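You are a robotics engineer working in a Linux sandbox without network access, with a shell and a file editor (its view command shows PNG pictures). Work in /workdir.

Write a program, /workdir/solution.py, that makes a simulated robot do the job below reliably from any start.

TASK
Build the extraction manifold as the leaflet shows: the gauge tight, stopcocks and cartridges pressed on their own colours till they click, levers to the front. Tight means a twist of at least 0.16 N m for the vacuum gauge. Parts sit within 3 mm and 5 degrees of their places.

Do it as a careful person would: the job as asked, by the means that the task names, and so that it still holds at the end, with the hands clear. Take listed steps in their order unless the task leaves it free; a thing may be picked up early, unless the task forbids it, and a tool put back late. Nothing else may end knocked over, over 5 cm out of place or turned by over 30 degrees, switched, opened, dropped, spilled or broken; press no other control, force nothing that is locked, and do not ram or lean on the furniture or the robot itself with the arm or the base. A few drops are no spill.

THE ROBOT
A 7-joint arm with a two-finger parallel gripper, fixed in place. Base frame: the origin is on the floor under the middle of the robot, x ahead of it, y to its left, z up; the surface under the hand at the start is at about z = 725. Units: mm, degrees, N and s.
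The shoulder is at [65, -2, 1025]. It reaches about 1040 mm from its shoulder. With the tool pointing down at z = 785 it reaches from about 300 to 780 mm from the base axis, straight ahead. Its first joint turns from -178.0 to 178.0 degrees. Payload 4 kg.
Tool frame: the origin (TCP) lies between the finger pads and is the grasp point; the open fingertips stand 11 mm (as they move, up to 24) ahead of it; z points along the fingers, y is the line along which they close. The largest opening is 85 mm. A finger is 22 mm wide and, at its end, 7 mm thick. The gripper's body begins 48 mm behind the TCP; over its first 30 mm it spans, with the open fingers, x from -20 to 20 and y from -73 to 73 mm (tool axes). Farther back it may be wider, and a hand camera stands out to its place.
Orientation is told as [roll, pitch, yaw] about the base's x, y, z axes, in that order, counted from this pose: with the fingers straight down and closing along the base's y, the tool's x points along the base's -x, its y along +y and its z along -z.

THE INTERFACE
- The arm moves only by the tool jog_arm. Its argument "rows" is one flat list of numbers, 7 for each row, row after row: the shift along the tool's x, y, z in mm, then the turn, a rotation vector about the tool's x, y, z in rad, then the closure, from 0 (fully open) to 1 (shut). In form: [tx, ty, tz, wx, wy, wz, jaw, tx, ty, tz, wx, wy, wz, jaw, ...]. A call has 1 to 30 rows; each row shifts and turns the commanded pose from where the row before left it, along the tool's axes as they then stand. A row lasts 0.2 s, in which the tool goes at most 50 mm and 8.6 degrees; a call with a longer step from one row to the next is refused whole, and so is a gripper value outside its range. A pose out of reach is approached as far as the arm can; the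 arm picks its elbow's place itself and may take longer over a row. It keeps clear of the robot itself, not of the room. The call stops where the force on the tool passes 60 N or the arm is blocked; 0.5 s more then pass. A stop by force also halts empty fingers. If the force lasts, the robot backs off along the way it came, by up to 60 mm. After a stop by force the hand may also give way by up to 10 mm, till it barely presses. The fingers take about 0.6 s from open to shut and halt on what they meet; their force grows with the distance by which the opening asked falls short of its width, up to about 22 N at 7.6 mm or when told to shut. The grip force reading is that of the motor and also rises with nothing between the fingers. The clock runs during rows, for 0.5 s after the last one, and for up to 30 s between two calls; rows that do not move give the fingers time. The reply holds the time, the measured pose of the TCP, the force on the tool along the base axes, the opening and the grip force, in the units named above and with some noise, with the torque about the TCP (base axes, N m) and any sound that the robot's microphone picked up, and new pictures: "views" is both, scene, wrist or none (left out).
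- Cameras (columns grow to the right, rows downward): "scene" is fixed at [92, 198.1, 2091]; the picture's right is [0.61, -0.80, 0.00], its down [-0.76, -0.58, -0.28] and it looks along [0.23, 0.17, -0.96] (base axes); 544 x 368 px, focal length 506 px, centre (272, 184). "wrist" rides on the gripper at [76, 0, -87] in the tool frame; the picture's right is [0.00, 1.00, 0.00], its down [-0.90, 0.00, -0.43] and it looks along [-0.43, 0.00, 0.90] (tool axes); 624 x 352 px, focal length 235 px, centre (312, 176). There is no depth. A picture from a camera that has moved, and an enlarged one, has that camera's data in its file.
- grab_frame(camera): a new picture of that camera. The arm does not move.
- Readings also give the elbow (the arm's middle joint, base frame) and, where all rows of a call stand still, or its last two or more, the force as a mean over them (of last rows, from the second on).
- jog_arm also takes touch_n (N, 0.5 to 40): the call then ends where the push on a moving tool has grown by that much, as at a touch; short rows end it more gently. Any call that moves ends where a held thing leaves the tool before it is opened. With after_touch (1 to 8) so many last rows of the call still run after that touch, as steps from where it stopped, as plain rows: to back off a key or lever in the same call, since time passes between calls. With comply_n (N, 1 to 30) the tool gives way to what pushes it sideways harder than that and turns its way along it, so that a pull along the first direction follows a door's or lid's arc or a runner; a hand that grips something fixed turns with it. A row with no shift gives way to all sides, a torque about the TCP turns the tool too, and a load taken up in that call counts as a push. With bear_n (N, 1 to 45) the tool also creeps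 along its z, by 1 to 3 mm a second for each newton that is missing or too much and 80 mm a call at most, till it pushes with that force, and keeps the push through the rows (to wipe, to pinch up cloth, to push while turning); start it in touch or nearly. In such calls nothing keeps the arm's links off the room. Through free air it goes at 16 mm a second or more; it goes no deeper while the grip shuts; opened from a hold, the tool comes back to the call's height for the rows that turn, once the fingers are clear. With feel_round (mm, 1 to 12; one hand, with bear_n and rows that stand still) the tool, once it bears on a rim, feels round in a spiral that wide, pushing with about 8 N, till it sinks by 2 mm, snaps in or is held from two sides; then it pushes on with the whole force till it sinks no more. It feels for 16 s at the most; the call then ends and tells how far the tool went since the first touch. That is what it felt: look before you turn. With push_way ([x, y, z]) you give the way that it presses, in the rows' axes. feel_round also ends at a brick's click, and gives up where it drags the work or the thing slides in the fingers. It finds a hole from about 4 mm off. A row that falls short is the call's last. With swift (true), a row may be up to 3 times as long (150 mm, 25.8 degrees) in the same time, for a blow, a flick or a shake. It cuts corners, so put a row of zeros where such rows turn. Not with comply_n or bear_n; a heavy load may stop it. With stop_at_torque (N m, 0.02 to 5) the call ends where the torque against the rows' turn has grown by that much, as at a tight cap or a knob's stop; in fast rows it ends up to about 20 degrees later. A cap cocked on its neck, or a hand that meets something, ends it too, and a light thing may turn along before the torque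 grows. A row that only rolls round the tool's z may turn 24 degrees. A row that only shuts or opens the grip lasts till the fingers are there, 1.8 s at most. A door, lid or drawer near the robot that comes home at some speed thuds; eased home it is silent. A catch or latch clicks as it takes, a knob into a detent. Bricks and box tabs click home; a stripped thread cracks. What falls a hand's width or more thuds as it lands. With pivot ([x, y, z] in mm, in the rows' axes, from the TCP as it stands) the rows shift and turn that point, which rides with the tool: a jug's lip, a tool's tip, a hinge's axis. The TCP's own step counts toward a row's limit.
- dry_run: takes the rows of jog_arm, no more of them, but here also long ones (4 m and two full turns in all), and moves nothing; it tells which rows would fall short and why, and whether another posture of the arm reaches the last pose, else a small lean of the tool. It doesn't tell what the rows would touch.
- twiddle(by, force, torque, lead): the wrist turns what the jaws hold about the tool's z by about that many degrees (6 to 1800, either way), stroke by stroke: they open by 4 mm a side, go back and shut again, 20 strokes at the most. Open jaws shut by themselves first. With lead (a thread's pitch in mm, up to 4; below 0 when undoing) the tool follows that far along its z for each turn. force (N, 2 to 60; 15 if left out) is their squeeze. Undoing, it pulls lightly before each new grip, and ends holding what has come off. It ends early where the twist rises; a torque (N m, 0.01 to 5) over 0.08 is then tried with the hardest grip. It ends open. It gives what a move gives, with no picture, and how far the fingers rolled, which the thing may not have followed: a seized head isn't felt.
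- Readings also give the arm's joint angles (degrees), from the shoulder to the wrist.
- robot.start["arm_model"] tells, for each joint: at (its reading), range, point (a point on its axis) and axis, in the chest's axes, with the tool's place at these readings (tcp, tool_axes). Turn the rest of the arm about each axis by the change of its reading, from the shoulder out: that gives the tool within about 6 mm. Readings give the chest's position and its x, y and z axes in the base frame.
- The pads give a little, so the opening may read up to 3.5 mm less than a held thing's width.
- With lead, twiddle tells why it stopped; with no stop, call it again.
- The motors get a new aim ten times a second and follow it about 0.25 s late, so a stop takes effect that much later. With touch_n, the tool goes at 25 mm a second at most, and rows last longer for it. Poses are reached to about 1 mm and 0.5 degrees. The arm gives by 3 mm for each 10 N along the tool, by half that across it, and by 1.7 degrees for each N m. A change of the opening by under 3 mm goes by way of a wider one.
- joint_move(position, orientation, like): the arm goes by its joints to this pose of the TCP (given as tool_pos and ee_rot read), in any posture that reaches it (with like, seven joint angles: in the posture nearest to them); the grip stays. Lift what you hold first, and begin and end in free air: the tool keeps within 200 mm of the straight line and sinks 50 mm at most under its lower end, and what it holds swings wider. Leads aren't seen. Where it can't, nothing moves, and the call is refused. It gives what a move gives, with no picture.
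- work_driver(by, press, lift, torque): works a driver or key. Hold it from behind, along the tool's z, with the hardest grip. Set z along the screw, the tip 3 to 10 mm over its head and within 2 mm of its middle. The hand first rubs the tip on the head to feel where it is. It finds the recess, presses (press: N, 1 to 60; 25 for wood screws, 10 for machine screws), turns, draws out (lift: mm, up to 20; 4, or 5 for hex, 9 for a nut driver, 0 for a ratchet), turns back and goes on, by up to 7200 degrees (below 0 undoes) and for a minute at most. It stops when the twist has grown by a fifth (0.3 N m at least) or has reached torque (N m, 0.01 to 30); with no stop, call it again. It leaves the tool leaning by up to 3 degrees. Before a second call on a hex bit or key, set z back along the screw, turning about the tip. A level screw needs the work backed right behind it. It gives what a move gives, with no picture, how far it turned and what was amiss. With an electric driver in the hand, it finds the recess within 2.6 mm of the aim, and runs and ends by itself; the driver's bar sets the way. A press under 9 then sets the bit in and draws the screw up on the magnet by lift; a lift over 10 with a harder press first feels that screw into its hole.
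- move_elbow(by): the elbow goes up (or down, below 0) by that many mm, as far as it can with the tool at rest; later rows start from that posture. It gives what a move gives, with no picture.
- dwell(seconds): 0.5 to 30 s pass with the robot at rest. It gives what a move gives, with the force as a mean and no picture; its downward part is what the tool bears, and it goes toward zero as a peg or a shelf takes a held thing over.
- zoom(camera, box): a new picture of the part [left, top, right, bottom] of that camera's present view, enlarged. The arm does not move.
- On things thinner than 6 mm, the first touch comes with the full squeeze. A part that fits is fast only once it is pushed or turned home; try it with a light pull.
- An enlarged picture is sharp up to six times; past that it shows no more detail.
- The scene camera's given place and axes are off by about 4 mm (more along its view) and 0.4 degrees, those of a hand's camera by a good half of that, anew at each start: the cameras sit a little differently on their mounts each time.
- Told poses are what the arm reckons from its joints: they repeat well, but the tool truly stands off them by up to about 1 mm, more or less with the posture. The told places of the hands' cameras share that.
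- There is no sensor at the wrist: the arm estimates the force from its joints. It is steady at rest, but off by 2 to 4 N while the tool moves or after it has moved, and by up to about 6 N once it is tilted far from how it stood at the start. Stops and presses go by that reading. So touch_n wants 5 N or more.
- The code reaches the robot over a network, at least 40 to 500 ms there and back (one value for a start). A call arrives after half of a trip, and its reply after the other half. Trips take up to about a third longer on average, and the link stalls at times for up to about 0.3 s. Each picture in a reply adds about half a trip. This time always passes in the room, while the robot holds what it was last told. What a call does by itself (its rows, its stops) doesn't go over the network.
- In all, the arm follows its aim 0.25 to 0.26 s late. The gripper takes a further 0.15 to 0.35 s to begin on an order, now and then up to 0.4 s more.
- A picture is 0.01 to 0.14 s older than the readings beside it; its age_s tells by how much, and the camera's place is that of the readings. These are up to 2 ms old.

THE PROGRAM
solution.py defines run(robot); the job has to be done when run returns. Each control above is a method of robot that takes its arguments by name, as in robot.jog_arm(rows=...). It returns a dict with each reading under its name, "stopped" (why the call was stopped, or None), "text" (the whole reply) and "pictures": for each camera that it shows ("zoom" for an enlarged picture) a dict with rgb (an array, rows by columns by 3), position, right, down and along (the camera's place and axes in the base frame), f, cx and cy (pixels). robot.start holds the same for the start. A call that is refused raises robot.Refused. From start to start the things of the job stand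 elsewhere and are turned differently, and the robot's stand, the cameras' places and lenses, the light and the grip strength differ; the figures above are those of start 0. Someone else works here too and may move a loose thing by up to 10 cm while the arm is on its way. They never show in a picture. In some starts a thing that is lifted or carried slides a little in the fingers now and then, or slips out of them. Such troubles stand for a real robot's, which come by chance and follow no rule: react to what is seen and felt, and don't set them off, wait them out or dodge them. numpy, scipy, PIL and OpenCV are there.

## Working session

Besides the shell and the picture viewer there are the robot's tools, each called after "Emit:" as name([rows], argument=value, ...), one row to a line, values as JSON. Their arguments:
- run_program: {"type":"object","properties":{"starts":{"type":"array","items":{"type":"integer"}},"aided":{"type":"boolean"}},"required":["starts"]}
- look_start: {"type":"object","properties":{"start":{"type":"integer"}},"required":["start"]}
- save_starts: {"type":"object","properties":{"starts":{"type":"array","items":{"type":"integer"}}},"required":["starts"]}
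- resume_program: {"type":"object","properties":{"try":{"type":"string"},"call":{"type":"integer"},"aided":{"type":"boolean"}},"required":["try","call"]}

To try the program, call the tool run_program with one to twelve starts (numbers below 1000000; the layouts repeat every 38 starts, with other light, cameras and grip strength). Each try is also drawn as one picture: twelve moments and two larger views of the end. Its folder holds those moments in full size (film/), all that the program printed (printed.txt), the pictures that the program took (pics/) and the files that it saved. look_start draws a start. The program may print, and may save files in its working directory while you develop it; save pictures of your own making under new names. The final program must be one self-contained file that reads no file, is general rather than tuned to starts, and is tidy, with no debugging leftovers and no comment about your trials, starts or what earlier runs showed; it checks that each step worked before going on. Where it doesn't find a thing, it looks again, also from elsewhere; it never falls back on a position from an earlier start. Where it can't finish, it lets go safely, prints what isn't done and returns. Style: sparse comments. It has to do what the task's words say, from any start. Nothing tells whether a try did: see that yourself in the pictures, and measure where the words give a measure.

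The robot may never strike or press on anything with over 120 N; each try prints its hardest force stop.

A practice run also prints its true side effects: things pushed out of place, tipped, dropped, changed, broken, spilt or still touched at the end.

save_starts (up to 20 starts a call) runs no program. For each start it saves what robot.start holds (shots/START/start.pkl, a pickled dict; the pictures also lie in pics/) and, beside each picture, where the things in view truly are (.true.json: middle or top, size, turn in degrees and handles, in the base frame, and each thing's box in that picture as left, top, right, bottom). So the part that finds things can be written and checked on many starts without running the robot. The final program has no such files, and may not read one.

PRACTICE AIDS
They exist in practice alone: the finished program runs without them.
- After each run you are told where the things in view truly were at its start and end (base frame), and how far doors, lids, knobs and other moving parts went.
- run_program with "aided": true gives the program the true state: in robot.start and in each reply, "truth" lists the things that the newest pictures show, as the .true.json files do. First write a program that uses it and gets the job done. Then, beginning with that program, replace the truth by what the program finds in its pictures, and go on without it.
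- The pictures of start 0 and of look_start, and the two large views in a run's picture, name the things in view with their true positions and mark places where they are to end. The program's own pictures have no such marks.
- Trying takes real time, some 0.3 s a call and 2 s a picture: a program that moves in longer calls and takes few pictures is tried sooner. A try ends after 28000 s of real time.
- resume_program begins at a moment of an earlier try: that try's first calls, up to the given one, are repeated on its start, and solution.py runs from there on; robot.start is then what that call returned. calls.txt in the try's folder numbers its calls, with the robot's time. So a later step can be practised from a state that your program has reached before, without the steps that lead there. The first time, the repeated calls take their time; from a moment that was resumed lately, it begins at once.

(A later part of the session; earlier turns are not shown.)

```bash
cd /workdir && sed -n 1,480p src/c_job.py
```

```text
# ---------------------------------------------------------------- the things

class Thing:
    def __init__(self, name, outline, *boxes):
        self.name, self.outline, self.boxes = name, outline, boxes
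        self.height = max(high[2] for _, high in boxes)
        self.corners = np.array([corner for box in boxes for corner in itertools.product(*zip(*box))], float)

    def gripped(self, width, bite, gap):
        """`width` is what the fingers close on, `bite` how far down they reach, `gap` their play when open."""
        self.width, self.bite, self.gap = width, bite, gap
        return self

    def rolling(self, shape, waist):
        """`shape` is its outline from any side; turned end for end about the height `waist`, it looks much the same."""
        self.shape, self.waist = shape, pose(z=waist)
        return self

    def grasp(self, heading, lean=0.0, shift=0.0):
        """The tool's pose in the thing's frame."""
        s, c = abs(np.sin(np.radians(lean))), np.cos(np.radians(lean))
        depth = (self.bite / 2 - 11 * s) / c
        return hand((0, 0, self.height - self.bite / 2), heading, lean) @ pose(shift, 0, depth - fingertip(self.width))


def box(a, b, height):
    return (-a, -b, 0), (a, b, height)


TANK = Thing("tank", tank_outline, box(96, 40, 13), ((-98, -41, 0), (98, -34, 93)), ((-98, 34, 0), (98, 41, 93)),
             ((-98, -41, 0), (-90, 41, 93)), ((90, -41, 0), (98, 41, 93)),
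             ((-100, -44, 0), (166, 44, 3)), ((128, -18, 0), (164, 18, 42)), ((98, -6, 0), (130, 6, 30)))
TRAY = Thing("fittings stand", tray_outline, ((-84, -66, 0), (84, 74, 28)))
STAND = Thing("tube stand", stand_outline, box(84, 22, 26))
RACK = Thing("rack", rack_outline, box(89, 33, 8), box(86, 15, 37), box(8, 5, 71)).gripped(16, 22, 14)
LID = Thing("lid", lid_outline, box(98, 42, 14), box(84, 13, 28)).gripped(26, 13, 14)
GAUGE = (Thing("gauge", gauge_outline, box(5, 5, 17), ((-19, -19, 17), (19, 19, 32)))
         .gripped(40, 14.5, 12).rolling(gauge_shape, 24.5))
TUBES = [Thing(f"tube {i + 1}", tube_outline, box(7.5, 7.5, 66))
         .gripped(16, 18, 11).rolling(tube_shape, 33) for i in range(4)]
STOPCOCKS = {c: Thing(f"{c} stopcock", stopcock_outline(c), box(6.5, 6.5, 34), ((-3, -16, 11), (3, 0, 31)))
             .gripped(13, 19, 11).rolling(stopcock_shape(c), 21) for c in PORTS}
CARTRIDGES = {c: Thing(f"{c} cartridge", cartridge_outline(c), box(7, 7, 66), ((-9, -9, 66), (9, 9, 70)))
              .gripped(19, 18, 10).rolling(cartridge_shape(c), 46.4) for c in PORTS}

LARGE = (TANK, TRAY, RACK, STAND, LID)
REVERSED = {RACK: pose(yaw=180), STAND: pose(yaw=180), TRAY: pose(0, 8, 0, 180)}
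UPRIGHT = (3, 3, 0, 0, 0, 0)
SLIDING = (0, 1, 5, 0, 8, 0)
LEANS = (0, 4, 8, 12, 16, 20, 25, 30, 35)
NECK = 0.79
LEVER_PLAY = 15

GAUGE_SLOT = pose(0, 54, 19)
GAUGE_HOME = pose(146, 0, 33.2)
THREAD_TURN, THREAD_LENGTH = 1080, 3.8
RACK_HOME = pose(0, 0, 13)
LID_HOME = pose(0, 0, 87)

# One half of the hand as balls (x, y, z, radius) in the tool's frame.
HAND_BALLS = [(85, 0, -97, 29), (50, 0, -110, 25), (60, 25, -150, 28), (0, 0, -130, 48), (0, 0, -190, 48),
              (0, 20, -85, 38), (0, 52, -62, 20), (-40, 8, -86, 11), (-34, 23, -86, 11), (-23, 34, -86, 11)]
FINGER_BALLS = [(0, 19, -34, 16), (12, 8, -32, 9), (-12, 8, -32, 9), (12, 26, -44, 9), (-12, 26, -44, 9)]


class OutOfReach(Trouble):
    """No grasp can be reached."""


def standing(thing):
    """The slack for fitting a large thing. Only the tank and the lid have edges crisp enough to tell their height."""
    return 8, 8, 1.5 * (thing in (TANK, LID)), 0, 0, 3


def distance_to(obstacles, points):
    """How far points are from the nearest of some boxes, each given as (pose, low corner, high corner)."""
    T, low, high = (np.array(column) for column in zip(*obstacles))
    local = (points - T[:, None, :3, 3]) @ T[:, :3, :3]
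    return np.linalg.norm(local - np.clip(local, low[:, None], high[:, None]), axis=2).min(0)


def clearance(tool, opening, obstacles):
    """The room round the hand, its camera and the wrist, leaving out the fingers' ends."""
    balls = np.vstack([HAND_BALLS, np.add(FINGER_BALLS, (0, opening / 2, 0, 0))])
    balls = np.vstack([balls, balls * (1, -1, 1, 1)])
    centres = apply(tool, balls[:, :3])
    return (np.minimum(distance_to(obstacles, centres), centres[:, 2] - BENCH) - balls[:, 3]).min()


def extent(part, T, axis):
    """From where to where a round part at T reaches along an axis."""
    ends = []
    for low, high in part.boxes:
        corners = np.array(list(itertools.product(*zip(low, high))), float)
        if low[0] == low[1]:
            corners[:, :2] = corners[:, :1] * unit(T[axis, :2])
        ends += list(apply(T, corners)[:, axis])
    return min(ends), max(ends)


def distinct(found, enough):
    """The best few of some sorted (pose, score), one for each place."""
    poses = []
    for T, score in found:
        if score > enough and len(poses) < 6 and all(np.linalg.norm((T - other)[:3, 3]) > 35 for other in poses):
            poses.append(T)
    return poses


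# ---------------------------------------------------------------- finding and handling

class Hold:
    """Follows a part that may slide down between the pads, or swing about the line along which they close."""

    def __init__(self, part, outline, view, tool, T):
        self.pivot = pose(0, 0, part.height - part.bite / 2, heading_of(inv(T) @ tool))
        self.outline = carried(level_edges(outline), inv(self.pivot))
        self.swing = 1.0 if part in LARGE else 2.0
        seen = fit(view, self.outline, T @ self.pivot, SLIDING, (1.2, 0.8, 0.5))[0]
        self.bias, self.usual = inv(T) @ seen, agreement(view, self.outline, seen)
        if np.abs(difference(self.pivot, self.bias)).max() > 4:
            self.bias = self.pivot

    def track(self, view, T):
        """The part's pose, last known as T."""
        last = T @ self.bias
        seen = fit(view, self.outline, last, SLIDING, (1.5, 0.8, 0.5))[0]
        score = agreement(view, self.outline, seen)
        for across, margin in ((0, 0.1), (8, 0.2)):
            if score < 0.8 * self.usual:
                slides = nudge([(x, 0, z, 0, turn, 0) for x in range(-across, across + 1, 2)
                                for z in range(-17, 10) for turn in range(-24, 25, 2)])
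                other = fit(view, self.outline, best_of(view, self.outline, last @ slides, 1),
                            (across,) + SLIDING[1:], (1.5, 0.8, 0.5))[0]
                if agreement(view, self.outline, other) > score + margin:
                    seen, score = other, agreement(view, self.outline, other)
        way = difference(last, seen)
        moved = np.linalg.norm(way[:3]) > 1.2 or np.linalg.norm(way[3:]) > self.swing
        return seen @ inv(self.bias) if moved and score > 0.6 * self.usual else T


class Handler:
    """Keeps track of where things are, and moves them."""

    def __init__(self, robot):
        self.arm = Arm(robot)
        self.eyes = Eyes(robot, self.arm)
        self.places = {}    # thing: its holder and its pose on that
        self.slots = {}     # small part: the place where it was kept
        self.goals = {}     # part: the place that it was last taken up for
        self.lost = {}      # part: the point where it was last known
        self.fast = set()   # the parts that have clicked home
        self.part = self.held = self.goal = self.hold = None

    def where(self, thing):
        if thing is None:
            return np.eye(4)
        holder, place = self.places[thing]
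        return self.where(holder) @ place

    def note(self, thing, holder, T):
        self.places[thing] = holder, inv(self.where(holder)) @ T

    def seated(self, thing):
        """Whether the rack or the lid is in its place in or on the tank."""
        holder, place = self.places.get(thing, (None, None))
        return holder is TANK and place[2, 3] < TANK.height - 3

    def seen_at(self, thing, T):
        """Notes a large thing's pose. Once the lid is on, the tank goes with it."""
        holder, place = self.places.get(thing, (None, None))
        if self.seated(thing):
            self.note(TANK, None, T @ inv(place))
        else:
            self.note(thing, holder, T)

    def lose(self, part):
        T = self.arm.now @ self.held if part is self.part else self.where(part)
        self.lost[part], self.part = apply(T, (0, 0, part.height / 2)), None
        del self.places[part]

    # -- finding things

    def recognise(self, thing, view, near, radius, slack):
        """A large thing's likeliest pose near a place, and how well it matches."""
        found = search(view, thing.outline, near[2, 3], near[:2, 3] - radius, near[:2, 3] + radius, 2.5, count=3)
        T, share = max((fit(view, thing.outline, T, slack, (5, 3, 2, 1.2, 0.8)) for T in found), key=lambda f: f[1])
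        if thing is TRAY and not self.slots:
            T = max((T, T @ REVERSED[TRAY]), key=lambda T: fit(view, gauge_outline, T @ GAUGE_SLOT, UPRIGHT)[1])
        elif thing in REVERSED and thing in self.places and T[:2, 0] @ self.where(thing)[:2, 0] < 0:
            T = T @ REVERSED[thing]
        return T, share

    def scene_views(self):
        """Pictures from the fixed camera, with the arm out of its way to one side after another."""
        scene = self.eyes.whole["scene"]
        middle = bearing(scene.on_plane(scene.centre, BENCH) - self.arm.shoulder)
        yield self.eyes.look("scene")
        for swing in (-55, 40, -85, 0):
            place = apply(pose(*self.arm.shoulder[:2], 0, middle + swing), (430, 0, BENCH + 320))
            self.travel(hand(place, middle + swing + np.clip(self.arm.joints[6], -120, 120)))
            yield self.eyes.look("scene")

    def survey(self, things, levels=(BENCH,)):
        """Finds large things with the fixed camera."""
        missing, shoulder = list(things), self.arm.shoulder[:2]
        for view, enough in zip(self.scene_views(), (0.6, 0.55, 0.5, 0.45, 0.4)):
            corners = view.on_plane(view.size * [[0, 0], [1, 0], [0, 1], [1, 1]], BENCH)[:, :2]
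            low, high = (np.clip(c, shoulder - 980, shoulder + 980) for c in (corners.min(0), corners.max(0)))
            for thing in list(missing):
                for z in levels:
                    near = search(view, thing.outline, z, low, high, count=1)[0]
                    closer = self.eyes.look("scene", apply(near, thing.corners), 45)
                    T, share = self.recognise(thing, closer, near, 50, (8, 8, 8, 0, 0, 3))
                    if share > enough and abs(T[2, 3] - z) < 45:
                        self.seen_at(thing, pose(*closer.on_plane(closer.project(T[:3, 3]), z), yaw_of(T)))
                        missing.remove(thing)
                        break
            if not missing:
                return
        raise Trouble("not found: " + ", ".join(thing.name for thing in missing))

    def look(self, thing=None, T=None, margin=6.0):
        """A picture from the hand, enlarged round a thing."""
        points = thing and apply(self.where(thing) if T is None else T, thing.corners)
        view = self.eyes.look("wrist", points, margin)
        for other in self.places:
            if other is not thing and (other not in LARGE or other is self.part):
                T = self.arm.now @ self.held if other is self.part else self.where(other)
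                view.blinds += [(T, *box) for box in other.boxes]
        return view

    def sight(self, thing):
        """Measures a large thing from where the hand is. Tells whether it was about where it was thought to be."""
        if thing is RACK and self.seated(RACK):
            return self.sight_deck()
        before, slack = self.where(thing), standing(thing)
        view = self.look(thing, margin=12)
        T, share = fit(view, thing.outline, before, slack)
        for radius in (20, 150):
            if share < 0.65:
                other = self.recognise(thing, view if radius < 100 else self.look(), before, radius, slack)
                if other[1] > share + 0.05:
                    T, share = other
        if share < 0.45:
            self.survey([thing], [before[2, 3]])
            return False
        self.seen_at(thing, T)
        moved = difference(before, T)
        return np.hypot(*moved[:2]) < 25 and abs(moved[5]) < 8

    def sight_deck(self):
        """Measures the rack in the tank. Where it isn't as it was, looks for the tank from higher up."""
        if self.stands(RACK):
            return True
        before, tool = self.where(TANK), self.arm.aim
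        self.revisit(TANK, pose(25), 260)
        if np.abs(difference(before, self.where(TANK))).max() > 2:
            return False
        self.travel(tool)
        return True

    def showing(self, part):
        """The outline of what stands out of a part's holder."""
        holder, place = self.places[part]
        if holder in (TRAY, STAND):
            return above(part.outline, holder.height - 1 - place[2, 3])
        if holder is RACK:
            return above(part.outline, 40)
        return rack_deck_outline if part is RACK and self.seated(RACK) else part.outline

    def stands(self, part):
        """Measures a part from where the hand is. Tells whether it stands where it was thought to."""
        holder, before, view = self.places[part][0], self.where(part), self.look(part)
        slack = (2, 2, 1, 0, 0, 1) if part in LARGE else (2, 2, 0, 0, 0, 0)
        T, share = fit(view, self.showing(part), before, slack, (2.5, 1.5, 0.8))
        if share < (0.5 if holder in (TRAY, STAND, RACK) else 0.3) or np.linalg.norm(difference(before, T)[:3]) > 3:
            return False
        if part in STOPCOCKS.values() and part not in self.fast:
            T = find_lever(view, T, 180 if part in self.lost else 12)
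        self.note(part, holder, T)
        return True

    def expect(self, part):
        if not self.stands(part):
            self.lose(part)
            raise Trouble("it isn't where it should be")

    def overlook(self, T, height, heading=None):
        """Goes where the hand's camera has a good view of a place."""
        if heading is None:
            heading = bearing(T[:3, 3] - self.arm.shoulder) + np.clip(self.arm.joints[6], -120, 120)
        self.travel(self.arm.reachable(hand(T[:3, 3] + (0, 0, height), heading)))

    def revisit(self, thing, place, height, heading=None):
        """Goes over a place on a large thing, and measures the thing. `heading` tells the camera's side from its pose."""
        for _ in range(3):
            self.overlook(self.where(thing) @ place, height, heading and heading(self.where(thing)))
            if self.sight(thing):
                return

    def take_stock(self):
        """Measures all the large things anew."""
        for thing in LARGE:
            hidden = thing is RACK and self.seated(RACK) or thing is TANK and self.seated(LID)
            if thing in self.places and not hidden:
                with suppress(Trouble):
                    self.revisit(thing, pose(), max(thing.height + 120, self.top() + 50 - self.where(thing)[2, 3]))

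    # -- moving about

    def obstacles(self, but=None):
        return [(self.where(thing), *box) for thing in self.places for box in thing.boxes
                if thing not in (self.part, but)]

    def room(self, points, but=None):
        return distance_to(self.obstacles(but), points)

    def effort(self, tool, opening, obstacles):
        """How bad a pose is for the arm's reach and for the hand's room."""
        strain = self.arm.strain(tool)
        if strain == np.inf:
            return strain
        room = clearance(tool, opening, obstacles)
        return np.inf if room < -2 else strain + max(0.0, 12 - room) / 2

    def top(self):
        return max([BENCH + TANK.height] + [T[2, 3] + high[2] for T, _, high in self.obstacles()])

    def travel(self, tool):
        hang = 30.0
        if self.part:
            hang = max(hang, np.linalg.norm(self.held[:3, 3]) + (20 if self.part in LARGE else 4))
        self.arm.travel(tool, self.top() + hang + 18)

    def choose(self, part, start, lift, target, options):
        """The easiest of several (grasp, place on the target, rise over that place, cost)."""
        obstacles, opening = self.obstacles(part), part.width + part.gap
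        end = self.where(target)
        best, lowest, known = None, np.inf, {}

        def effort(tool, rise):
            key = (np.round(tool, 2) + 0).tobytes()
            if key not in known:
                known[key] = self.effort(tool, opening, obstacles) + self.arm.strain(raised(tool, rise))
            return known[key]

        for grasp, place, rise, cost in sorted(options, key=lambda option: option[3]):
            if cost >= lowest:
                break
            cost += effort(start @ grasp, lift)
            if cost < lowest:
                cost += effort(end @ place @ grasp, rise)
                cost += abs(self.arm.wind(end @ place @ grasp) - self.arm.wind(start @ grasp)) / 90
            if cost < lowest:
                best, lowest = (grasp, place), cost
        if best is None:
            raise OutOfReach("it is out of reach")
        return best

    # -- picking

    def pick(self, part, lift, target, options):
        """Takes up a part, with a grasp that also suits one of its places on the target."""
        arm = self.arm
        arm.jaw = 1 - (part.width + part.gap) / 85
        for _ in range(4):
            grasp, place = self.choose(part, self.where(part), lift, target, options)
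            self.travel(arm.reachable(raised(self.where(part) @ grasp, part.bite + 30), 3))
            if self.sight(part if part in LARGE else self.places[part][0]) and arm.spare(self.where(part) @ grasp) > 0:
                break
        else:
            raise Trouble("it doesn't stay in one place")
        if part not in LARGE:
            self.expect(part)
        start, shown = self.where(part), self.showing(part)
        self.close_on(start @ grasp, part.bite)
        start = arm.now @ pose(y=-apply(inv(arm.now) @ start, (0, 0, part.height))[1]) @ inv(arm.now) @ start
        view = self.look(part, start)
        seen, share = fit(view, shown, start, (2, 2, 0, 0, 0, 2 * (part in LARGE)), (2, 1.2, 0.6))
        if part in LARGE:
            start = seen
        if share < 0.3 or not part.width - 5 < arm.width < part.width + 2.5:
            raise Trouble("the fingers didn't get a proper hold")
        self.part, self.held, self.goal, arm.holding = part, inv(arm.now) @ start, (target, place), True
        self.hold, self.goals[part] = Hold(part, shown, view, arm.now, start), self.goal
        arm.go(raised(arm.aim, lift), 8, 0)

    def close_on(self, tool, clear):
        """Comes down to a grasp from `clear` above it, and shuts the fingers."""
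        arm = self.arm
        arm.go(raised(tool, clear + 6), 15, 0)
        arm.align(raised(tool, clear + 3), (0, 0, 20), 0.7, 2)
        if not arm.go(tool, 3, touch_n=9) and arm.now[2, 3] > tool[2, 3] + 4.5:
            raise Trouble("the fingers met something")
        arm.grip(0)

    def check_hold(self):
        """Measures how far the part has slid in the fingers since it was taken."""
        T = self.arm.now @ self.held
        view = self.eyes.look("wrist", apply(T, self.part.corners), 8)
        self.held = inv(self.arm.now) @ self.hold.track(view, T)
        return view

    # -- placing

    def tool_for(self, goal):
        return goal @ inv(self.held)

    def short_of(self, goal):
        return (self.arm.now @ self.held)[2, 3] - goal[2, 3]

    def bring(self, hover):
        """Carries the held part over its place, and measures where that is."""
        target, place = self.goal
        for _ in range(4):
            self.travel(self.arm.reachable(self.tool_for(self.where(target) @ hover @ place), 3))
            if self.sight(target):
                return self.where(target) @ place
        raise Trouble(f"the {target.name} doesn't stay in one place")

    def lower(self, goal, depth, short=-3.0):
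        """Lowers the held part into an opening that is `depth` deep, till it touches or is `short` of its goal."""
        arm, tool = self.arm, self.tool_for(goal)
        arm.go(arm.reachable(raised(tool, depth + 8), 0), 12, 0)
        arm.align(raised(tool, depth + 3), self.held[:3, 3], 0.4, 3)
        arm.clicked = False
        path = arm.straight(arm.aim, raised(tool, depth - 3), 1.0)
        arm.follow(path + arm.straight(path[-1], raised(tool, short), 1.0 + depth / 25), 0, touch_n=7)

    def insert(self, goal, depth, within=3.0):
        arm = self.arm
        self.lower(goal, depth)
        if self.short_of(goal) > max(within - 1, depth - 8):
            arm.press(9, feel_round=4)
            arm.go(raised(arm.aim, -3 - max(0.0, self.short_of(goal))), 1.0 + depth / 25, 0, touch_n=7)
        if self.short_of(goal) > within:
            raise Trouble("it doesn't go down into its place")

    def release(self, rise=30):
        arm, part = self.arm, self.part
        self.places[part], self.part = self.goal, None
        arm.grip(arm.width + part.gap)
        arm.go(arm.reachable(raised(arm.aim, part.bite + 4), 0), 8, 0)
        arm.go(arm.reachable(raised(arm.aim, rise), 3))

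    def put_back(self):
        self.goal, origin = self.places[self.part], self.where(self.part)
        self.travel(self.arm.reachable(self.tool_for(raised(origin, 45)), 3))
        self.insert(origin, 25, 6)
        self.release()

    def back_off(self):
        """Gets the hand empty and up into free air. A part that may be fast already is let go where it is."""
        arm = self.arm
        if arm.holding:
            target, place = self.goal
            if np.linalg.norm(difference(self.where(target) @ place, arm.now @ self.held)[:3]) > 4:
                with suppress(Trouble):
                    self.put_back()
        if arm.holding:
            with suppress(Trouble):
                arm.go(raised(arm.aim, BENCH - arm.aim[2, 3]), 4, 0, touch_n=7)
        if self.part:
            self.lose(self.part)
        if arm.jaw == 1:
            arm.grip(arm.width + 12)
        self.travel(arm.reachable(raised(arm.now, max(5.0, BENCH + 220 - arm.now[2, 3]))))

    # -- things that are hard to reach

    def fetch(self, part, headings, leans, homes, rise):
        """Takes up the rack or the lid. Where one grasp doesn't do, it rests across the tank for another."""
        options = [(part.grasp(h, lean), home, rise, lean) for h in headings for lean in leans for home in homes]
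        options += [(part.grasp(h, lean), pose(0, 0, TANK.height, yaw), 20, 60 + lean + abs(yaw % 180 - 90) / 10)
                    for h in headings for lean in LEANS for yaw in range(0, 360, 15) if 30 < yaw % 180 < 150]
        for _ in range(8):
            try:
```

```bash
cd /workdir && sed -n 480,780p src/c_job.py
```

```text
            try:
                self.pick(part, 20, TANK, options)
            except OutOfReach:
                self.drag(part, headings)
                continue
            if self.goal[1][2, 3] < TANK.height:
                return
            self.insert(self.bring_large(20), 2, 6)
            self.release()
        raise Trouble("it stays out of reach")

    def bring_large(self, rise, aside=0.0):
        goal = self.bring(pose(0, aside, 130 - self.goal[1][2, 3]))
        self.arm.go(self.arm.reachable(self.tool_for(raised(goal, rise + 10)), 0))
        self.check_hold()
        return goal

    def drags(self, part, headings):
        """Ways to hook shut fingers behind the ridge of the rack or the lid: (cost, hook, direction of the pull)."""
        arm, obstacles = self.arm, self.obstacles(part)
        (a, b, floor), (_, ridge, top) = part.boxes[0][1], part.boxes[1][1]
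        rim = rectangle(0, 0, floor, a, b, EITHER, 15)[:, :3]
        tips = [(x, y, fingertip(0)) for x in (-11, 11) for y in (-12, 12)]
        for side, x in itertools.product((0, 180), (-65, 65) if part is RACK else (-65, 0, 65)):
            T, shift = self.where(part) @ pose(yaw=side), 50 / (1 + (x / 80) ** 2)
            after = T @ pose(0, -shift, 0, -np.degrees(shift * x / 80 ** 2))
            grasps = [after @ part.grasp(h, lean) for h in headings for lean in (0, 30)]
            ease = max(min(25, arm.spare(g), 2 * clearance(g, part.width + part.gap, obstacles)) for g in grasps)
            cost = 8 * max(0.0, 12 - self.room(apply(after, rim), part).min()) - ease
            for lean, play in itertools.product(range(15, 56, 5), (7, 2.5)):
                behind_ridge = ridge + play + 10 * np.tan(np.radians(lean))
                hook = T @ hand((x, behind_ridge, top - 10), 90, lean) @ pose(11, 0, -fingertip(0))
                if self.room(apply(hook, tips), part).min() > play / 3:
                    effort = sum(self.effort(pose(*-by * T[:3, 1]) @ hook, 0, obstacles) for by in (0, 57))
                    yield cost + effort + lean / 4 - play, hook, -T[:3, 1]

    def drag(self, part, headings):
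        """Slides the rack or the lid a step towards where it can be gripped."""
        arm = self.arm
        self.revisit(part, pose(), 150, lambda T: bearing(T[:3, 3] - arm.shoulder))
        cost, hook, way = min(self.drags(part, headings), key=lambda plan: plan[0], default=(np.inf, None, None))
        if cost == np.inf:
            raise Trouble("it is out of reach")
        arm.jaw = 0.98
        self.travel(arm.reachable(raised(hook, 25), 0))
        arm.align(raised(hook, 14), (0, 0, 20), 1.0, 1)
        if arm.go(hook, 4, 0, touch_n=10):
            arm.go(pose(*57 * way) @ hook, 5, 0, touch_n=25)
        arm.go(arm.reachable(pose(*-2 * way[:2], 30) @ arm.aim, 0), 10)


# ---------------------------------------------------------------- parts that have fallen

class Rescuer(Handler):
    def __init__(self, robot):
        super().__init__(robot)
        self.bench = []     # points known to be over the bench
        self.balked = []    # tool poses at which a grasp came to nothing

    def regain(self, part):
        """Finds a lost part. Unless it stands on the manifold, it is made ready to be picked again."""
        haunts = [known[part] for known in (self.goals, self.slots) if part in known]
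        self.places.pop(part, None)
        for _ in range(6):
            if any(self.stands_at(part, *haunt) for haunt in haunts):
                break
            if part in LARGE:
                self.survey([part], (BENCH, BENCH + TANK.height))
                break
            T = self.seek(part)
            holders = [holder for holder, place in haunts
                       if tilt_of(T) < 10 and np.linalg.norm((self.where(holder) @ place - T)[:3, 3]) < 6]
            if holders:
                self.note(part, holders[0], T)
                break
            self.fast.discard(part)
            self.set_right(part, T)
        else:
            raise Trouble("it can't be stood up")
        del self.lost[part]

    def stands_at(self, part, holder, place):
        T = self.where(holder) @ place
        if np.hypot(*(T[:2, 3] - self.lost[part][:2])) > 120:
            return False
        if part in LARGE:
            self.overlook(T, part.height + 75)
        else:
            self.revisit(holder, place, part.height + 75)
        self.places[part] = holder, place
        if not self.stands(part):
            del self.places[part]
        return part in self.places

    # -- seeking

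    def peer(self, camera, points, margin):
        """A picture in which the known parts don't count."""
        view = self.eyes.look(camera, np.array(points), margin)
        for thing in self.places:
            if thing not in LARGE or camera == "wrist":
                more = -2 if thing in LARGE else 3 if camera == "wrist" else 6
                view.blinds += [(self.where(thing), np.subtract(low, more), np.add(high, more)) for low, high in thing.boxes]
        return view

    def leads(self, part, shape):
        """Lines of sight, each as a point and a direction, on which a lost part may lie."""
        last, scene = np.r_[self.lost[part][:2], BENCH + 20], self.eyes.whole["scene"]
        yield last, ABOVE
        tiles = sorted((last + (x, y, 0) for x, y in itertools.product(range(-810, 811, 270), repeat=2)),
                       key=lambda tile: np.linalg.norm(tile - last))
        tiles = [tile for tile in tiles if np.hypot(*(tile - self.arm.shoulder)[:2]) < 1000
                 and scene.shows(tile + arc(0, 0, 0, 120, EITHER)[:, :3]).any()]
        for _ in itertools.islice(self.scene_views(), 1, 3):
            for tile in tiles:
                for T in distinct(spot(self.peer("scene", [tile], 175), shape, tile, 150, 4), 0.45):
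                    closer = self.peer("scene", [T[:3, 3]], 70)
                    for T in distinct(spot(closer, shape, T[:3, 3], 30), 0.6):
                        yield T[:3, 3], closer.T[:3, 3] - T[:3, 3]
        for point in last + np.array([(0, 0, 0), (90, 90, 0), (90, -90, 0), (-90, -90, 0), (-90, 90, 0)]):
            self.view_from(point, 260)
            view = self.peer("wrist", [point], 130)
            for T in distinct(spot(view, shape, point, 110, 3), 0.6):
                yield T[:3, 3], view.T[:3, 3] - T[:3, 3]

    def view_from(self, point, height, other_eye=None):
        """Goes over a point, with the camera on a side from which little hides it, and away from an earlier one."""
        arm, obstacles = self.arm, self.obstacles()
        out = (point - arm.shoulder)[:2]
        over = np.r_[arm.shoulder[:2] + unit(out) * np.clip(np.linalg.norm(out), 340, 850), max(point[2] + height, self.top() + 45)]
        ring = point + arc(0, 0, 3, 15, EITHER)[:, :3]

        def cost(tool):
            eye = (tool @ self.eyes.seat)[:3, 3]
            hidden = np.any([behind(apply(inv(T), eye), apply(inv(T), ring), *box) for T, *box in obstacles], 0).mean()
            close = 0.0 if other_eye is None else max(0.0, 115 - np.hypot(*(eye - other_eye)[:2])) / 60
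            return hidden + close + abs(arm.wind(tool) - arm.joints[6]) / 2000

        self.travel(min((arm.reachable(hand(over, bearing(out) + wind)) for wind in range(-140, 141, 20)), key=cost))

    def seek(self, part):
        """A lost part's pose."""
        shape, tried = carried(part.shape, inv(part.waist)), []
        for point, way in self.leads(part, shape):
            points = [point + way * (BENCH + height - point[2]) / way[2] for height in (10, 36, 75, 120, 150)]
            if all(np.linalg.norm(points[0] - earlier) > 15 for earlier in tried[1:]):
                tried.append(points[0])
                T = self.examine(part, shape, points[:2] + [p for p in points[2:] if self.room(p)[0] < 45])
                if T is not None:
                    return T
        raise Trouble("it can't be found")

    def examine(self, part, shape, points):
        """A part's pose from two pictures by the hand's camera, if it lies near one of some points."""
        def likeliest(found):
            possible = [f for f in found if extent(part, f[0] @ inv(part.waist), 2)[0] > BENCH - 7]
            return max(possible, key=lambda f: f[1], default=(pose(), 0.0))

        self.view_from(points[0], 150)
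        first = self.peer("wrist", points, 70)
        found = sorted((f for p in points for f in spot(first, shape, p, 45)), key=lambda f: -f[1])[:5]
        if found[0][1] < 0.45:
            return None
        point = found[0][0][:3, 3]
        self.view_from(point, 110, first.T[:3, 3])
        second = self.peer("wrist", [point], 65)
        T, score = likeliest([triangulate(first, second, shape, T) for T, _ in found]
                             + [triangulate(second, first, shape, T) for T, _ in spot(second, shape, point, 30)[:3]])
        ways_round = [(T, score), triangulate(first, second, shape, T @ nudge([0, 0, 0, 180, 0, 0]))]
        if 55 < tilt_of(T) < 125:
            ways_round = [max(ways_round, key=lambda f: matches(first, shape, f[0]) + matches(second, shape, f[0]))]
        T, score = likeliest(ways_round)
        if score < 0.5:
            return None
        turns = [T @ inv(part.waist) @ pose(yaw=yaw) for yaw in range(0, 360, 5 if part in STOPCOCKS.values() else 360)]
        return max(turns, key=lambda T: contrast(first, lever_shape, T) + contrast(second, lever_shape, T))

    # -- standing a part up

    def side_grasps(self, part, T):
        """Ways to take a fallen part across its upper end, or else from end to end, or the gauge askew: (grasp, cost)."""
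        obstacles, dip = self.obstacles(), min(part.width / 2, 8) - 0.7
        headings = bearing(T[:3, 2]) + np.arange(0, 360, 15)
        for heading, lean, aside in itertools.product(headings, range(-40, 61, 5), (0, -6, 6)):
            along = abs(hand((0, 0, 0), heading)[:3, 1] @ T[:3, 2])
            askew = 0.15 < along < 0.98
            if askew and part is not GAUGE:
                continue
            tool = hand(apply(T, (0, 0, NECK * part.height)), heading, lean)
            low, high = extent(part, inv(tool) @ T, 1)
            tip = fingertip(high - low)
            rise = 11 * np.abs(tool[2, ::2]).sum() - aside * tool[2, 0] - dip
            tool = raised(tool @ pose(aside, (low + high) / 2, 11 - tip), rise)
            half = (high - low + part.gap) / 2
            fingers = [(x, side * (half + y), tip - z) for x in np.linspace(-11, 11, 7) for side in (-1, 1)
                       for y, z in ((0, 0), (8, 0), (0, 12), (8, 12), (16, 12), (0, 30), (20, 35))]
            room = [distance_to(obstacles, apply(raised(tool, by), fingers)).min() for by in (3, 12, 30)]
            balked = sum(np.abs(difference(tool, other)).max() < 13 for other in self.balked)
            cost = 20 * along + 30 * askew + 60 * balked + 3 * max(0.0, 4 - room[1]) + abs(lean) / 10 + abs(aside)
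            if min(room) > 0:
                yield inv(T) @ tool, cost + self.effort(tool, 2 * half, obstacles)

    def clearing(self, near):
        """A bare place on the bench, as a pose whose x is a way from which the hand can come at it slantwise."""
        known = np.vstack([apply(self.where(thing), thing.corners) for thing in LARGE] + [self.bench])[:, :2]
        grid = np.mgrid[-1000:1000:20, -1000:1000:20].reshape(2, -1).T
        grid = np.array([(*p, BENCH + 8) for p in grid[Delaunay(known).find_simplex(grid) >= 0]])
        costs = np.linalg.norm(grid - near, axis=1) / 60 + np.maximum(0, 95 - self.room(grid)) / 3
        obstacles, plans = self.obstacles(), []
        for i in np.argsort(costs)[:200]:
            for way in bearing(grid[i] - self.arm.shoulder) + np.array([-80, 80]):
                effort = self.effort(hand(grid[i], way + 180, 50) @ pose(z=-20), 40, obstacles)
                plans.append((pose(*grid[i, :2], BENCH, way), -costs[i] - effort))
        for T in distinct(sorted(plans, key=lambda plan: -plan[1]), -np.inf):
            self.overlook(T, self.top() + 60 - BENCH)
            image, seen = self.eyes.look("wrist", T[None, :3, 3], 80).plan(T[:2, 3] - 45, (45, 45), 2, BENCH)
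            if np.linalg.norm(slopes(image, LIGHT, 1.0, 0.04), axis=2)[seen].max() < 0.7 or np.linalg.norm(T[:3, 3] - near) < 70:
                return T
        raise Trouble("there is no room to turn it")

    def set_right(self, part, T):
        """Stands a fallen part in its slot. Where no grasp allows that, lays it on the bench so that one will."""
        arm, (holder, slot) = self.arm, self.slots[part]
        grasps = [(grasp, cost) for grasp, cost in self.side_grasps(part, T) if cost < np.inf]
        if not grasps:
            raise Trouble("it lies where the fingers can't get at it")
        try:
            grasp, place = self.choose(part, T, 20, holder, [
                (grasp, slot @ pose(yaw=yaw), 35, cost + (180 - tilt_of(grasp)) / 4)
                for grasp, cost in grasps if tilt_of(grasp) > 125 and cost < 30 for yaw in range(0, 360, 15)])
            self.revisit(holder, slot, part.height + 75)
        except OutOfReach:
            holder, (grasp, place) = None, self.choose(part, T, 20, None, self.layings(part, grasps, T[:3, 3]))
        self.snatch(part, T, grasp, (holder, place))
        goal = self.where(holder) @ place
        self.travel(arm.reachable(self.tool_for(raised(goal, 45)), 3))
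        if holder:
            square = pose(yaw=heading_of(inv(self.held)))
            T = arm.now @ self.held @ square
            T, share = fit(self.look(part, T), part.shape, T, (1.5, 1, 3, 0, 3, 0), (4, 2.5, 1.5, 1))
            if share > 0.35:
                self.held = inv(arm.now) @ T @ inv(square)
            depth = holder.height - slot[2, 3]
            self.insert(goal, depth, max(3.0, depth - 14))
        else:
            arm.go(self.tool_for(raised(goal, 12)), 10, 0)
            arm.go(self.tool_for(raised(goal, -8)), 2, 0, touch_n=7)
        self.release()
        self.lose(part)

    def layings(self, part, grasps, near):
        """Ways to lay a part down in a clearing, as options to choose from."""
        clearing = self.clearing(near)
        for (grasp, cost), lean in itertools.product(grasps, range(-40, 71, 5)):
            lie = hand((0, 0, 0), 0, lean) @ inv(grasp)
            lie = pose(yaw=-bearing(lie[:3, 2])) @ pose(*-apply(lie, (0, 0, part.height / 2))) @ lie
            if tilt_of(lie) > 45:
                askew, height = abs(tilt_of(lie) - (48 if part is GAUGE else 90)), -extent(part, lie, 2)[0]
                for yaw in (0, 15, -15, 180):
                    yield grasp, clearing @ pose(0, 0, height, yaw) @ lie, 20, cost + askew + abs(yaw) / 5

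    def snatch(self, part, T, grasp, goal):
        """Takes up a fallen part. Gripped across, it is turned square by the pads."""
        arm, neck = self.arm, pose(z=NECK * part.height)
        width = np.ptp(extent(part, inv(grasp), 1))
        arm.jaw = max(0.0, 1 - (width + part.gap) / 85)
        self.travel(arm.reachable(raised(T @ grasp, 45), 3))
        self.balked.append(T @ grasp)
        self.close_on(T @ grasp, 25)
        if arm.width < (part.width - 6 if goal[0] else 6):
            raise Trouble("the fingers didn't get a proper hold")
        self.balked.clear()
        held = inv(arm.now) @ T @ neck
        held[1, 3] = (inv(grasp) @ neck)[1, 3] if arm.width > width - 4 else 0
        if abs(held[1, 2]) < 0.5:
            held[:3, :3] = Rotation.from_rotvec(np.cross(held[:3, 2], held[:3, 2] * [1, 0, 1])).as_matrix() @ held[:3, :3]
        self.note(part, None, T)
        self.part, self.held, self.goal, arm.holding = part, held @ inv(neck), goal, True
        arm.go(raised(arm.aim, 20), 5, 0)


# ---------------------------------------------------------------- the leaflet's steps

class Job(Rescuer):
    turned = 0.0

    def find_things(self):
        """Finds the large things, and the seat of the hand's camera from three views of the tank."""
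        self.survey(LARGE)
        views, poses, surveyed = [], [], self.where(TANK)
        self.bench = np.vstack([apply(self.where(thing), thing.corners) for thing in LARGE])
        out = bearing(self.where(TANK)[:3, 3] - self.arm.shoulder)
        for wind in np.array([115, 0, -115]) * np.sign(self.arm.joints[6] or 1):
            self.overlook(self.where(TANK) @ pose(25), 215, out + wind)
            if not self.sight(TANK):
                raise Trouble("the tank has moved")
            views.append(self.look(TANK, margin=12))
            poses.append(self.where(TANK))
        mount, tank, miss = calibrate(views, poses, tank_outline)
        if miss > 1.0:
            raise Trouble("the views of the tank don't agree")
```

```bash
cd /workdir && sed -n 780,1040p src/c_job.py; cat mk.py; cat tmp/t27.py; cat off.py
```

```text
            raise Trouble("the views of the tank don't agree")
        self.eyes.mount, self.eyes.scene_error = mount, pose(*(tank - surveyed)[:2, 3])
        self.note(TANK, None, tank)
        self.places.update({tube: (STAND, pose(x, 0, 5)) for tube, x in zip(TUBES, ROW)})

    def read_tray(self):
        """Notes which colour stands where in the fittings stand, and where the levers point."""
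        self.revisit(TRAY, pose(0, -10), 160, lambda T: yaw_of(T) + 90)
        tray = self.where(TRAY)
        view = self.eyes.look("wrist", apply(tray, [(x, y, z) for x in (-75, 75) for y, z in ((-66, 54), (10, 28))]), 4)
        self.places[GAUGE] = TRAY, GAUGE_SLOT
        for parts, y, z, radius, band in ((STOPCOCKS, -48.3, 20, 6, 28), (CARTRIDGES, 0, 3, 7.5, 36)):
            slots = [tray @ pose(x, y, z) for x in ROW]
            tints = []
            for T in slots:
                ring = arc(0, 0, band, radius, EITHER, 9, np.radians(bearing(view.eye(T))), 0.7)[:, :3]
                tints.append(unit(np.median(view.colours(apply(T, ring)), axis=0)))
            order = max(itertools.permutations(PORTS), key=lambda o: sum(t @ HUES[c] for t, c in zip(tints, o)))
            for colour, T in zip(order, slots):
                if parts is STOPCOCKS:
                    T = find_lever(view, fit(view, parts[colour].outline, T, (2, 2, 0, 0, 0, 0), (2, 1))[0], 60)
                self.note(parts[colour], TRAY, T)
        self.slots = {part: place for part, place in self.places.items() if part not in LARGE}

    def gauge_strokes(self):
        """Ways to turn the gauge, the best first: the hand's first heading, the span of its turn, and its lean."""
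        home = (self.where(TANK) @ GAUGE_HOME)[:3, 3]
        out, obstacles = bearing(home - self.arm.shoulder), self.obstacles(GAUGE)
        plans = []
        for lean in LEANS:
            def free(wind):
                tool = pose(*home) @ GAUGE.grasp(out + wind, lean)
                return self.effort(tool, 50, obstacles) < np.inf and self.arm.spare(raised(tool, 15)) > 5

            runs = [list(run) for fine, run in itertools.groupby(range(-140, 141, 10), free) if fine]
            plans += [(out + run[-1], run[-1] - run[0], lean) for run in runs if len(run) > 4]
        if not plans:
            raise Trouble("the gauge's block is out of reach")
        return sorted(plans, key=lambda plan: plan[2] - min(plan[1], 120) - plan[1] / 100)

    def set_gauge(self):
        """Stands the gauge on its block and starts the thread."""
        for first, span, lean in self.gauge_strokes():
            place = GAUGE_HOME @ pose(0, 0, THREAD_LENGTH, first - yaw_of(self.where(TANK)))
            with suppress(OutOfReach):
                self.pick(GAUGE, 14, TANK, [(GAUGE.grasp(h, lean), place @ pose(yaw=-h), 15, 0) for h in range(0, 360, 15)])
                break
        else:
            raise Trouble("it is out of reach")
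        goal = self.bring(pose(z=85))
        self.check_hold()
        self.insert(goal, 4.6, 2.8)
        self.turned = 0.0
        self.stroke(span)
        self.arm.go(self.arm.reachable(raised(self.arm.aim, 20), 0), 8, 0)

    def swung(self, tool, angle):
        """A pose, turned clockwise about the gauge's block."""
        home = pose(*(self.where(TANK) @ GAUGE_HOME)[:3, 3])
        return home @ pose(yaw=-angle) @ inv(home) @ tool

    def stroke(self, span):
        """Turns the gripped gauge and lets go. Tells the angle at which it went stiff, if it did."""
        arm, first = self.arm, heading_of(self.arm.aim)
        sink = THREAD_LENGTH / THREAD_TURN * np.clip(THREAD_TURN - self.turned, 0, span)
        path = [raised(self.swung(arm.aim, span * share), -1 - sink * share) for share in np.linspace(0, 1, int(span / 8) + 2)]
        free = arm.follow(path, 0, stop_at_torque=0.3)
        angle = span if free else np.clip((first - heading_of(arm.now) + 10) % 360 - 10, 0, span)
        self.turned += max(angle, 10)
        self.places[GAUGE], self.part = (TANK, GAUGE_HOME), None
        arm.grip(50)
        return None if free else angle

    def twists(self, tool):
        """The readings while the hand turns on from a pose in small steps."""
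        readings = []
        for angle in (3, 6, 9, 12):
            self.arm.go(self.swung(tool, angle), rest=1)
            readings.append(self.arm.moment[2])
        return np.array(readings)

    def fit_gauge(self):
        arm = self.arm
        if self.places[GAUGE][0] is not TANK:
            self.set_gauge()
        first, span, lean = self.gauge_strokes()[0]
        lowest = pose(*(self.where(TANK) @ GAUGE_HOME)[:3, 3]) @ GAUGE.grasp(first, lean)

        def grasp(angle=0.0):
            return raised(self.swung(lowest, angle), THREAD_LENGTH * max(0.0, 1 - self.turned / THREAD_TURN))

        arm.jaw = 1 - 52 / 85
        self.travel(arm.reachable(raised(grasp(), 20), 3))
        arm.go(grasp(), 3, touch_n=9)
        while self.turned < THREAD_TURN + 600:
            arm.align(grasp(), (0, 0, 20), 0.7, 2)
            arm.grip(0)
            if arm.width < GAUGE.width - 5:
                self.lose(GAUGE)
                raise Trouble("it isn't on its block")
            stiff = self.stroke(span)
            angle = span if stiff is None else stiff
            if stiff is not None or self.turned > THREAD_TURN:
                angle = max(0, angle - 26)
                arm.follow([grasp(angle + more) for more in (20, 13, 6, 0)])
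                idle = self.twists(grasp(angle)).mean()
                arm.grip(0)
                twist = self.twists(grasp(angle + 12)) - idle
                arm.grip(52)
                angle += 24
                if self.turned > 0.8 * THREAD_TURN and (twist.mean() > 0.2 or twist.max() > 0.32):
                    arm.go(arm.reachable(raised(arm.aim, 15), 0), 8, 0)
                    return
            arm.follow([grasp(a) for a in np.linspace(angle, 0, int(angle / 8) + 2)])
        self.turned = THREAD_TURN
        raise Trouble("it doesn't come tight")

    def fit_rack(self):
        if self.seated(RACK):
            return
        self.fetch(RACK, (90, 270), LEANS[:3], (RACK_HOME, RACK_HOME @ pose(yaw=180)), 95)
        self.insert(self.bring_large(90), 80)
        self.release(40)
        self.expect(RACK)

    def fit_tube(self, tube, x):
        if self.places[tube][0] is RACK:
            return
        options = []
        for side, lean in itertools.product((0, 180), LEANS[:7]):
            off_handle = 3.0 * np.sign(x) * (1 if side == 0 else -1) * (abs(x) < 30)
            options += [(tube.grasp(h, lean, off_handle), pose(x, 0, 3, side - h), 45, lean) for h in range(0, 360, 15)]
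        self.pick(tube, 26, RACK, options)
        goal = self.bring(pose(z=92))
        self.check_hold()
        self.insert(goal, 34)
        self.release()
        self.expect(tube)

    def fit_lid(self):
        if self.seated(LID):
            return
        self.fetch(LID, (0, 180), LEANS, [LID_HOME], 20)
        # The lid would hide the tank, so it waits beside it while that is measured.
        aside = 100 * np.sign(apply(inv(self.where(TANK)), self.arm.shoulder)[1])
        self.insert(self.bring_large(16, aside), 6)
        self.release(50)
        self.expect(LID)

    def plug(self, goal):
        """Presses the held part, whose nozzle is in its socket, home till it clicks."""
        arm, part = self.arm, self.part
        arm.go(raised(self.tool_for(goal), -3), 1.3, 0, touch_n=7)
        if not arm.clicked:
            arm.press(15, 8)
        if not arm.clicked:
            arm.press(20, feel_round=4)
        if arm.clicked:
            arm.press(12, 3)
        else:
            self.check_hold()
            if self.short_of(goal) > 2:
                raise Trouble("it doesn't click home")
        self.fast.add(part)
        self.release()
        self.expect(part)

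    def fit_stopcock(self, colour):
        part = STOPCOCKS[colour]
        if part in self.fast:
            return
        self.pick(part, 12, LID, [(part.grasp(h, lean), pose(PORTS[colour], 0, 20), 12, abs(lean) + h / 6)
                                  for h in (90, 270) for lean in LEANS[:8] + (-4, -8, -12, -16, -20)])
        goal = self.bring(pose(z=30))
        # It can't be turned once it has clicked, so the lever is checked again at the last moment.
        for again in range(4):
            turned = self.check_lever(goal)
            self.lower(goal, 8, 5)
            if self.arm.clicked or again and not turned or abs(wrap(yaw_of(self.lever_seen()) - yaw_of(goal))) < 3.3:
                break
            self.arm.go(raised(self.arm.aim, 12), 4, 0)
        self.plug(goal)

    def lever_seen(self):
        """The held stopcock's pose, turned as its lever shows."""
        T = self.arm.now @ self.held
        T = T @ pose(yaw=heading_of(inv(self.held)) % 180 - 90)
        view = self.eyes.look("wrist", apply(T, self.part.corners), 8)
        return find_lever(view, fit(view, above(self.part.outline, 32), T, (1, 1, 0, 0, 0, 0), (1, 0.5))[0], 20)

    def check_lever(self, goal):
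        """Holds the white lever against the lid's coloured field. Tells whether the stopcock has turned in the fingers."""
        arm, lever = self.arm, np.array([0, -13.5, 30.7])
        for _ in range(3):
            before = self.held
            square = before @ pose(yaw=heading_of(inv(before)) % 180 - 90)
            ray = lever - (inv(square) @ self.eyes.seat)[:3, 3]
            behind_it = lever - ray * (lever[2] + 26) / ray[2]
            arm.go(arm.reachable(goal @ pose(-behind_it[0], -27.5 - behind_it[1], 20) @ inv(square), 0), 15)
            self.check_hold()
            if np.allclose(before, self.held):
                break
        twist = np.clip(yaw_of(inv(arm.now @ square) @ self.lever_seen()), -LEVER_PLAY, LEVER_PLAY)
        turn = twist - yaw_of(inv(square) @ self.held)
        if abs(turn) > 1.8:
            self.held, self.hold.bias = self.held @ pose(yaw=turn), pose(yaw=-turn) @ self.hold.bias
        return abs(turn) > 1.8

    def fit_cartridge(self, colour):
        part = CARTRIDGES[colour]
        if part in self.fast:
            return
        self.pick(part, 29, LID, [
            (part.grasp(h, lean), pose(PORTS[colour], 0, 46, side - h), 12, lean + 3 * abs(np.cos(np.radians(side))))
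            for lean in LEANS[:8] for h in range(0, 360, 30) for side in range(0, 360, 30)])
        goal = self.bring(pose(z=30))
        self.check_hold()
        self.lower(goal, 8, 5)
        self.plug(goal)

    def steps(self):
        return ([("finding the things", self.find_things), ("reading the colours", self.read_tray),
                 ("gauge", self.fit_gauge), ("rack", self.fit_rack)]
                + [(tube.name, partial(self.fit_tube, tube, x)) for tube, x in zip(TUBES, ROW)]
                + [("lid", self.fit_lid)]
                + [(f"{c} stopcock", partial(self.fit_stopcock, c)) for c in PORTS]
                + [(f"{c} cartridge", partial(self.fit_cartridge, c)) for c in PORTS])

    def attempt(self, name, step):
        for again in range(5):
            try:
                if again:
                    self.take_stock()
                for part in list(self.lost):
                    self.regain(part)
                step()
                return True
            except Trouble as trouble:
                print(f"{name}: {trouble}")
                with suppress(Trouble):
                    self.back_off()
        return False


def run(robot):
    job = Job(robot)
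    steps = job.steps()
    while steps and job.attempt(*steps[0]):
        steps.pop(0)
    with suppress(Trouble):
        job.back_off()
    print("Not done: " + ", ".join(name for name, _ in steps) if steps else "The manifold is built.")
import sys,base64,pickle,glob,argparse
p=argparse.ArgumentParser();p.add_argument('--state');p.add_argument('--until');p.add_argument('--final',action='store_true');p.add_argument('--nopics',action='store_true');p.add_argument('--extra');p.add_argument('--at');p.add_argument('--call',type=int);p.add_argument('--skip',default='');a=p.parse_args()
s=''.join(open(f).read() for f in sorted(glob.glob('src/*.py')))
if not a.final:
    st=base64.b64encode(open(a.state,'rb').read()).decode() if a.state else None
    arm=pickle.load(open('shots/0/start.pkl','rb'))['arm_model']
    s+=f"\nSTATE={st!r}\nAT={a.at!r}\nCALL={a.call!r}\nSKIP={a.skip!r}\nUNTIL={a.until!r}\nPICS={not a.nopics}\nARM={arm!r}\nDEVV={open('devv.py').read()!r}\n"+open('dev.py').read()
    if a.extra: s+=open(a.extra).read()
open('solution.py','w').write(s); compile(s,'solution.py','exec')
from off import *
import time
N=sorted(map(int,os.listdir('shots')))[int(sys.argv[1])::2]; sh=np.array([65,-2.]); t0=time.time()
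for n in N:
    view=start_view(n); el=np.degrees(np.arcsin(-view.T[2,2])); tr=layout(n); o=[]
    if el>60 and n%3: continue
    corners = view.on_plane(view.size * [[0, 0], [1, 0], [0, 1], [1, 1]], BENCH)[:, :2]
    low, high = (np.clip(c, sh - 980, sh + 980) for c in (corners.min(0), corners.max(0)))
    for th in LARGE:
        F=search(view,th.outline,BENCH,low,high,count=12,apart=20); d=[np.hypot(*(T-tr[th])[:2,3]) for T in F]
        k=next((i for i,x in enumerate(d) if x<50),99)
        if k: o.append((th.name,k,'vis %.1f'%view.shows(apply(tr[th],th.corners)).mean()))
    if o or el<60: print(n,'el %.0f'%el,*o,flush=True)
print(len(N),time.time()-t0)
import sys,io; sys.path.insert(0,'.')
from fm import *
ALL={p.name:p for p in [GAUGE,*LARGE,*TUBES,*STOPCOCKS.values(),*CARTRIDGES.values()]}
class Up(pickle.Unpickler):
    def persistent_load(s,i): return ALL[i]
def job_at(run,call):
    class R: start=pickle.load(open('shots/0/start.pkl','rb'))
    j=Job.__new__(Job); j.arm=Arm(R); name,n,(d,*_)=Up(open(f'runs/{run}/state_{call}.pkl','rb')).load(); vars(j).update(d); return j
def cases(run):
    """(state call, part, pose) for every FOUND line"""
    R=records(run); call=None; tris=[]; lines=open(f'runs/{run}/log.txt').read().split('\n')
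    for i,l in enumerate(lines):
        w=l.split()
        if l.startswith('== regain at'): call=int(w[-1])
        if l.startswith('fit') and w[1]=='tri': tris.append(R['fit'][int(w[0][3:])])
        if l.startswith('FOUND'):
            part=ALL[l[6:l.index(' [')]]; c=np.array(l[l.index('[')+1:l.index(']')].split(),float); tilt=float(w[w.index('tilt')+1])
            f=lambda t:(lambda T:np.linalg.norm(apply(T,(part.corners.min(0)+part.corners.max(0))/2*[0,0,1])-c)+abs(tilt_of(T)-tilt)-5*t['s'])(t['Q']@inv(part.waist))
            nxt=[x for x in lines[i+1:] if x.startswith(('!!!','PLAN','== reg','FOUND'))][:3]
            yield call,part,min(tris[-9:],key=f)['Q']@inv(part.waist),l,nxt
import json,os
def layout(n):
    """true poses of the large things, from any saved start of that layout"""
    o={}
    for m in sorted(map(int,os.listdir('shots'))):
        if m%38!=n%38: continue
        L=json.load(open(f'shots/{m}/pics/000_scene.true.json'))['things']
        for th,nm,off in ((TANK,'tank',(-33,0)),(RACK,'rack',(0,0)),(LID,'lid',(0,0))):
            for t in L:
                if t['name'].endswith(nm): o[th]=pose(*t['centre'][:2],BENCH,t['yaw'])@pose(*off)
        for th,nm in ((STAND,'collection tube'),(TRAY,'cartridge')):
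            Q=[t for t in L if t['name'].endswith(nm)]
            if len(Q)==4: o[th]=pose(*np.mean([t['centre'][:2] for t in Q],0),BENCH,Q[0]['yaw'])
    return o
def start_view(n,cam='scene'):
    p=pickle.load(open(f'shots/{n}/start.pkl','rb'))['pictures'][cam]; v=View(p,white_balance(p['rgb'])); v.raw=p['rgb']; return v
```

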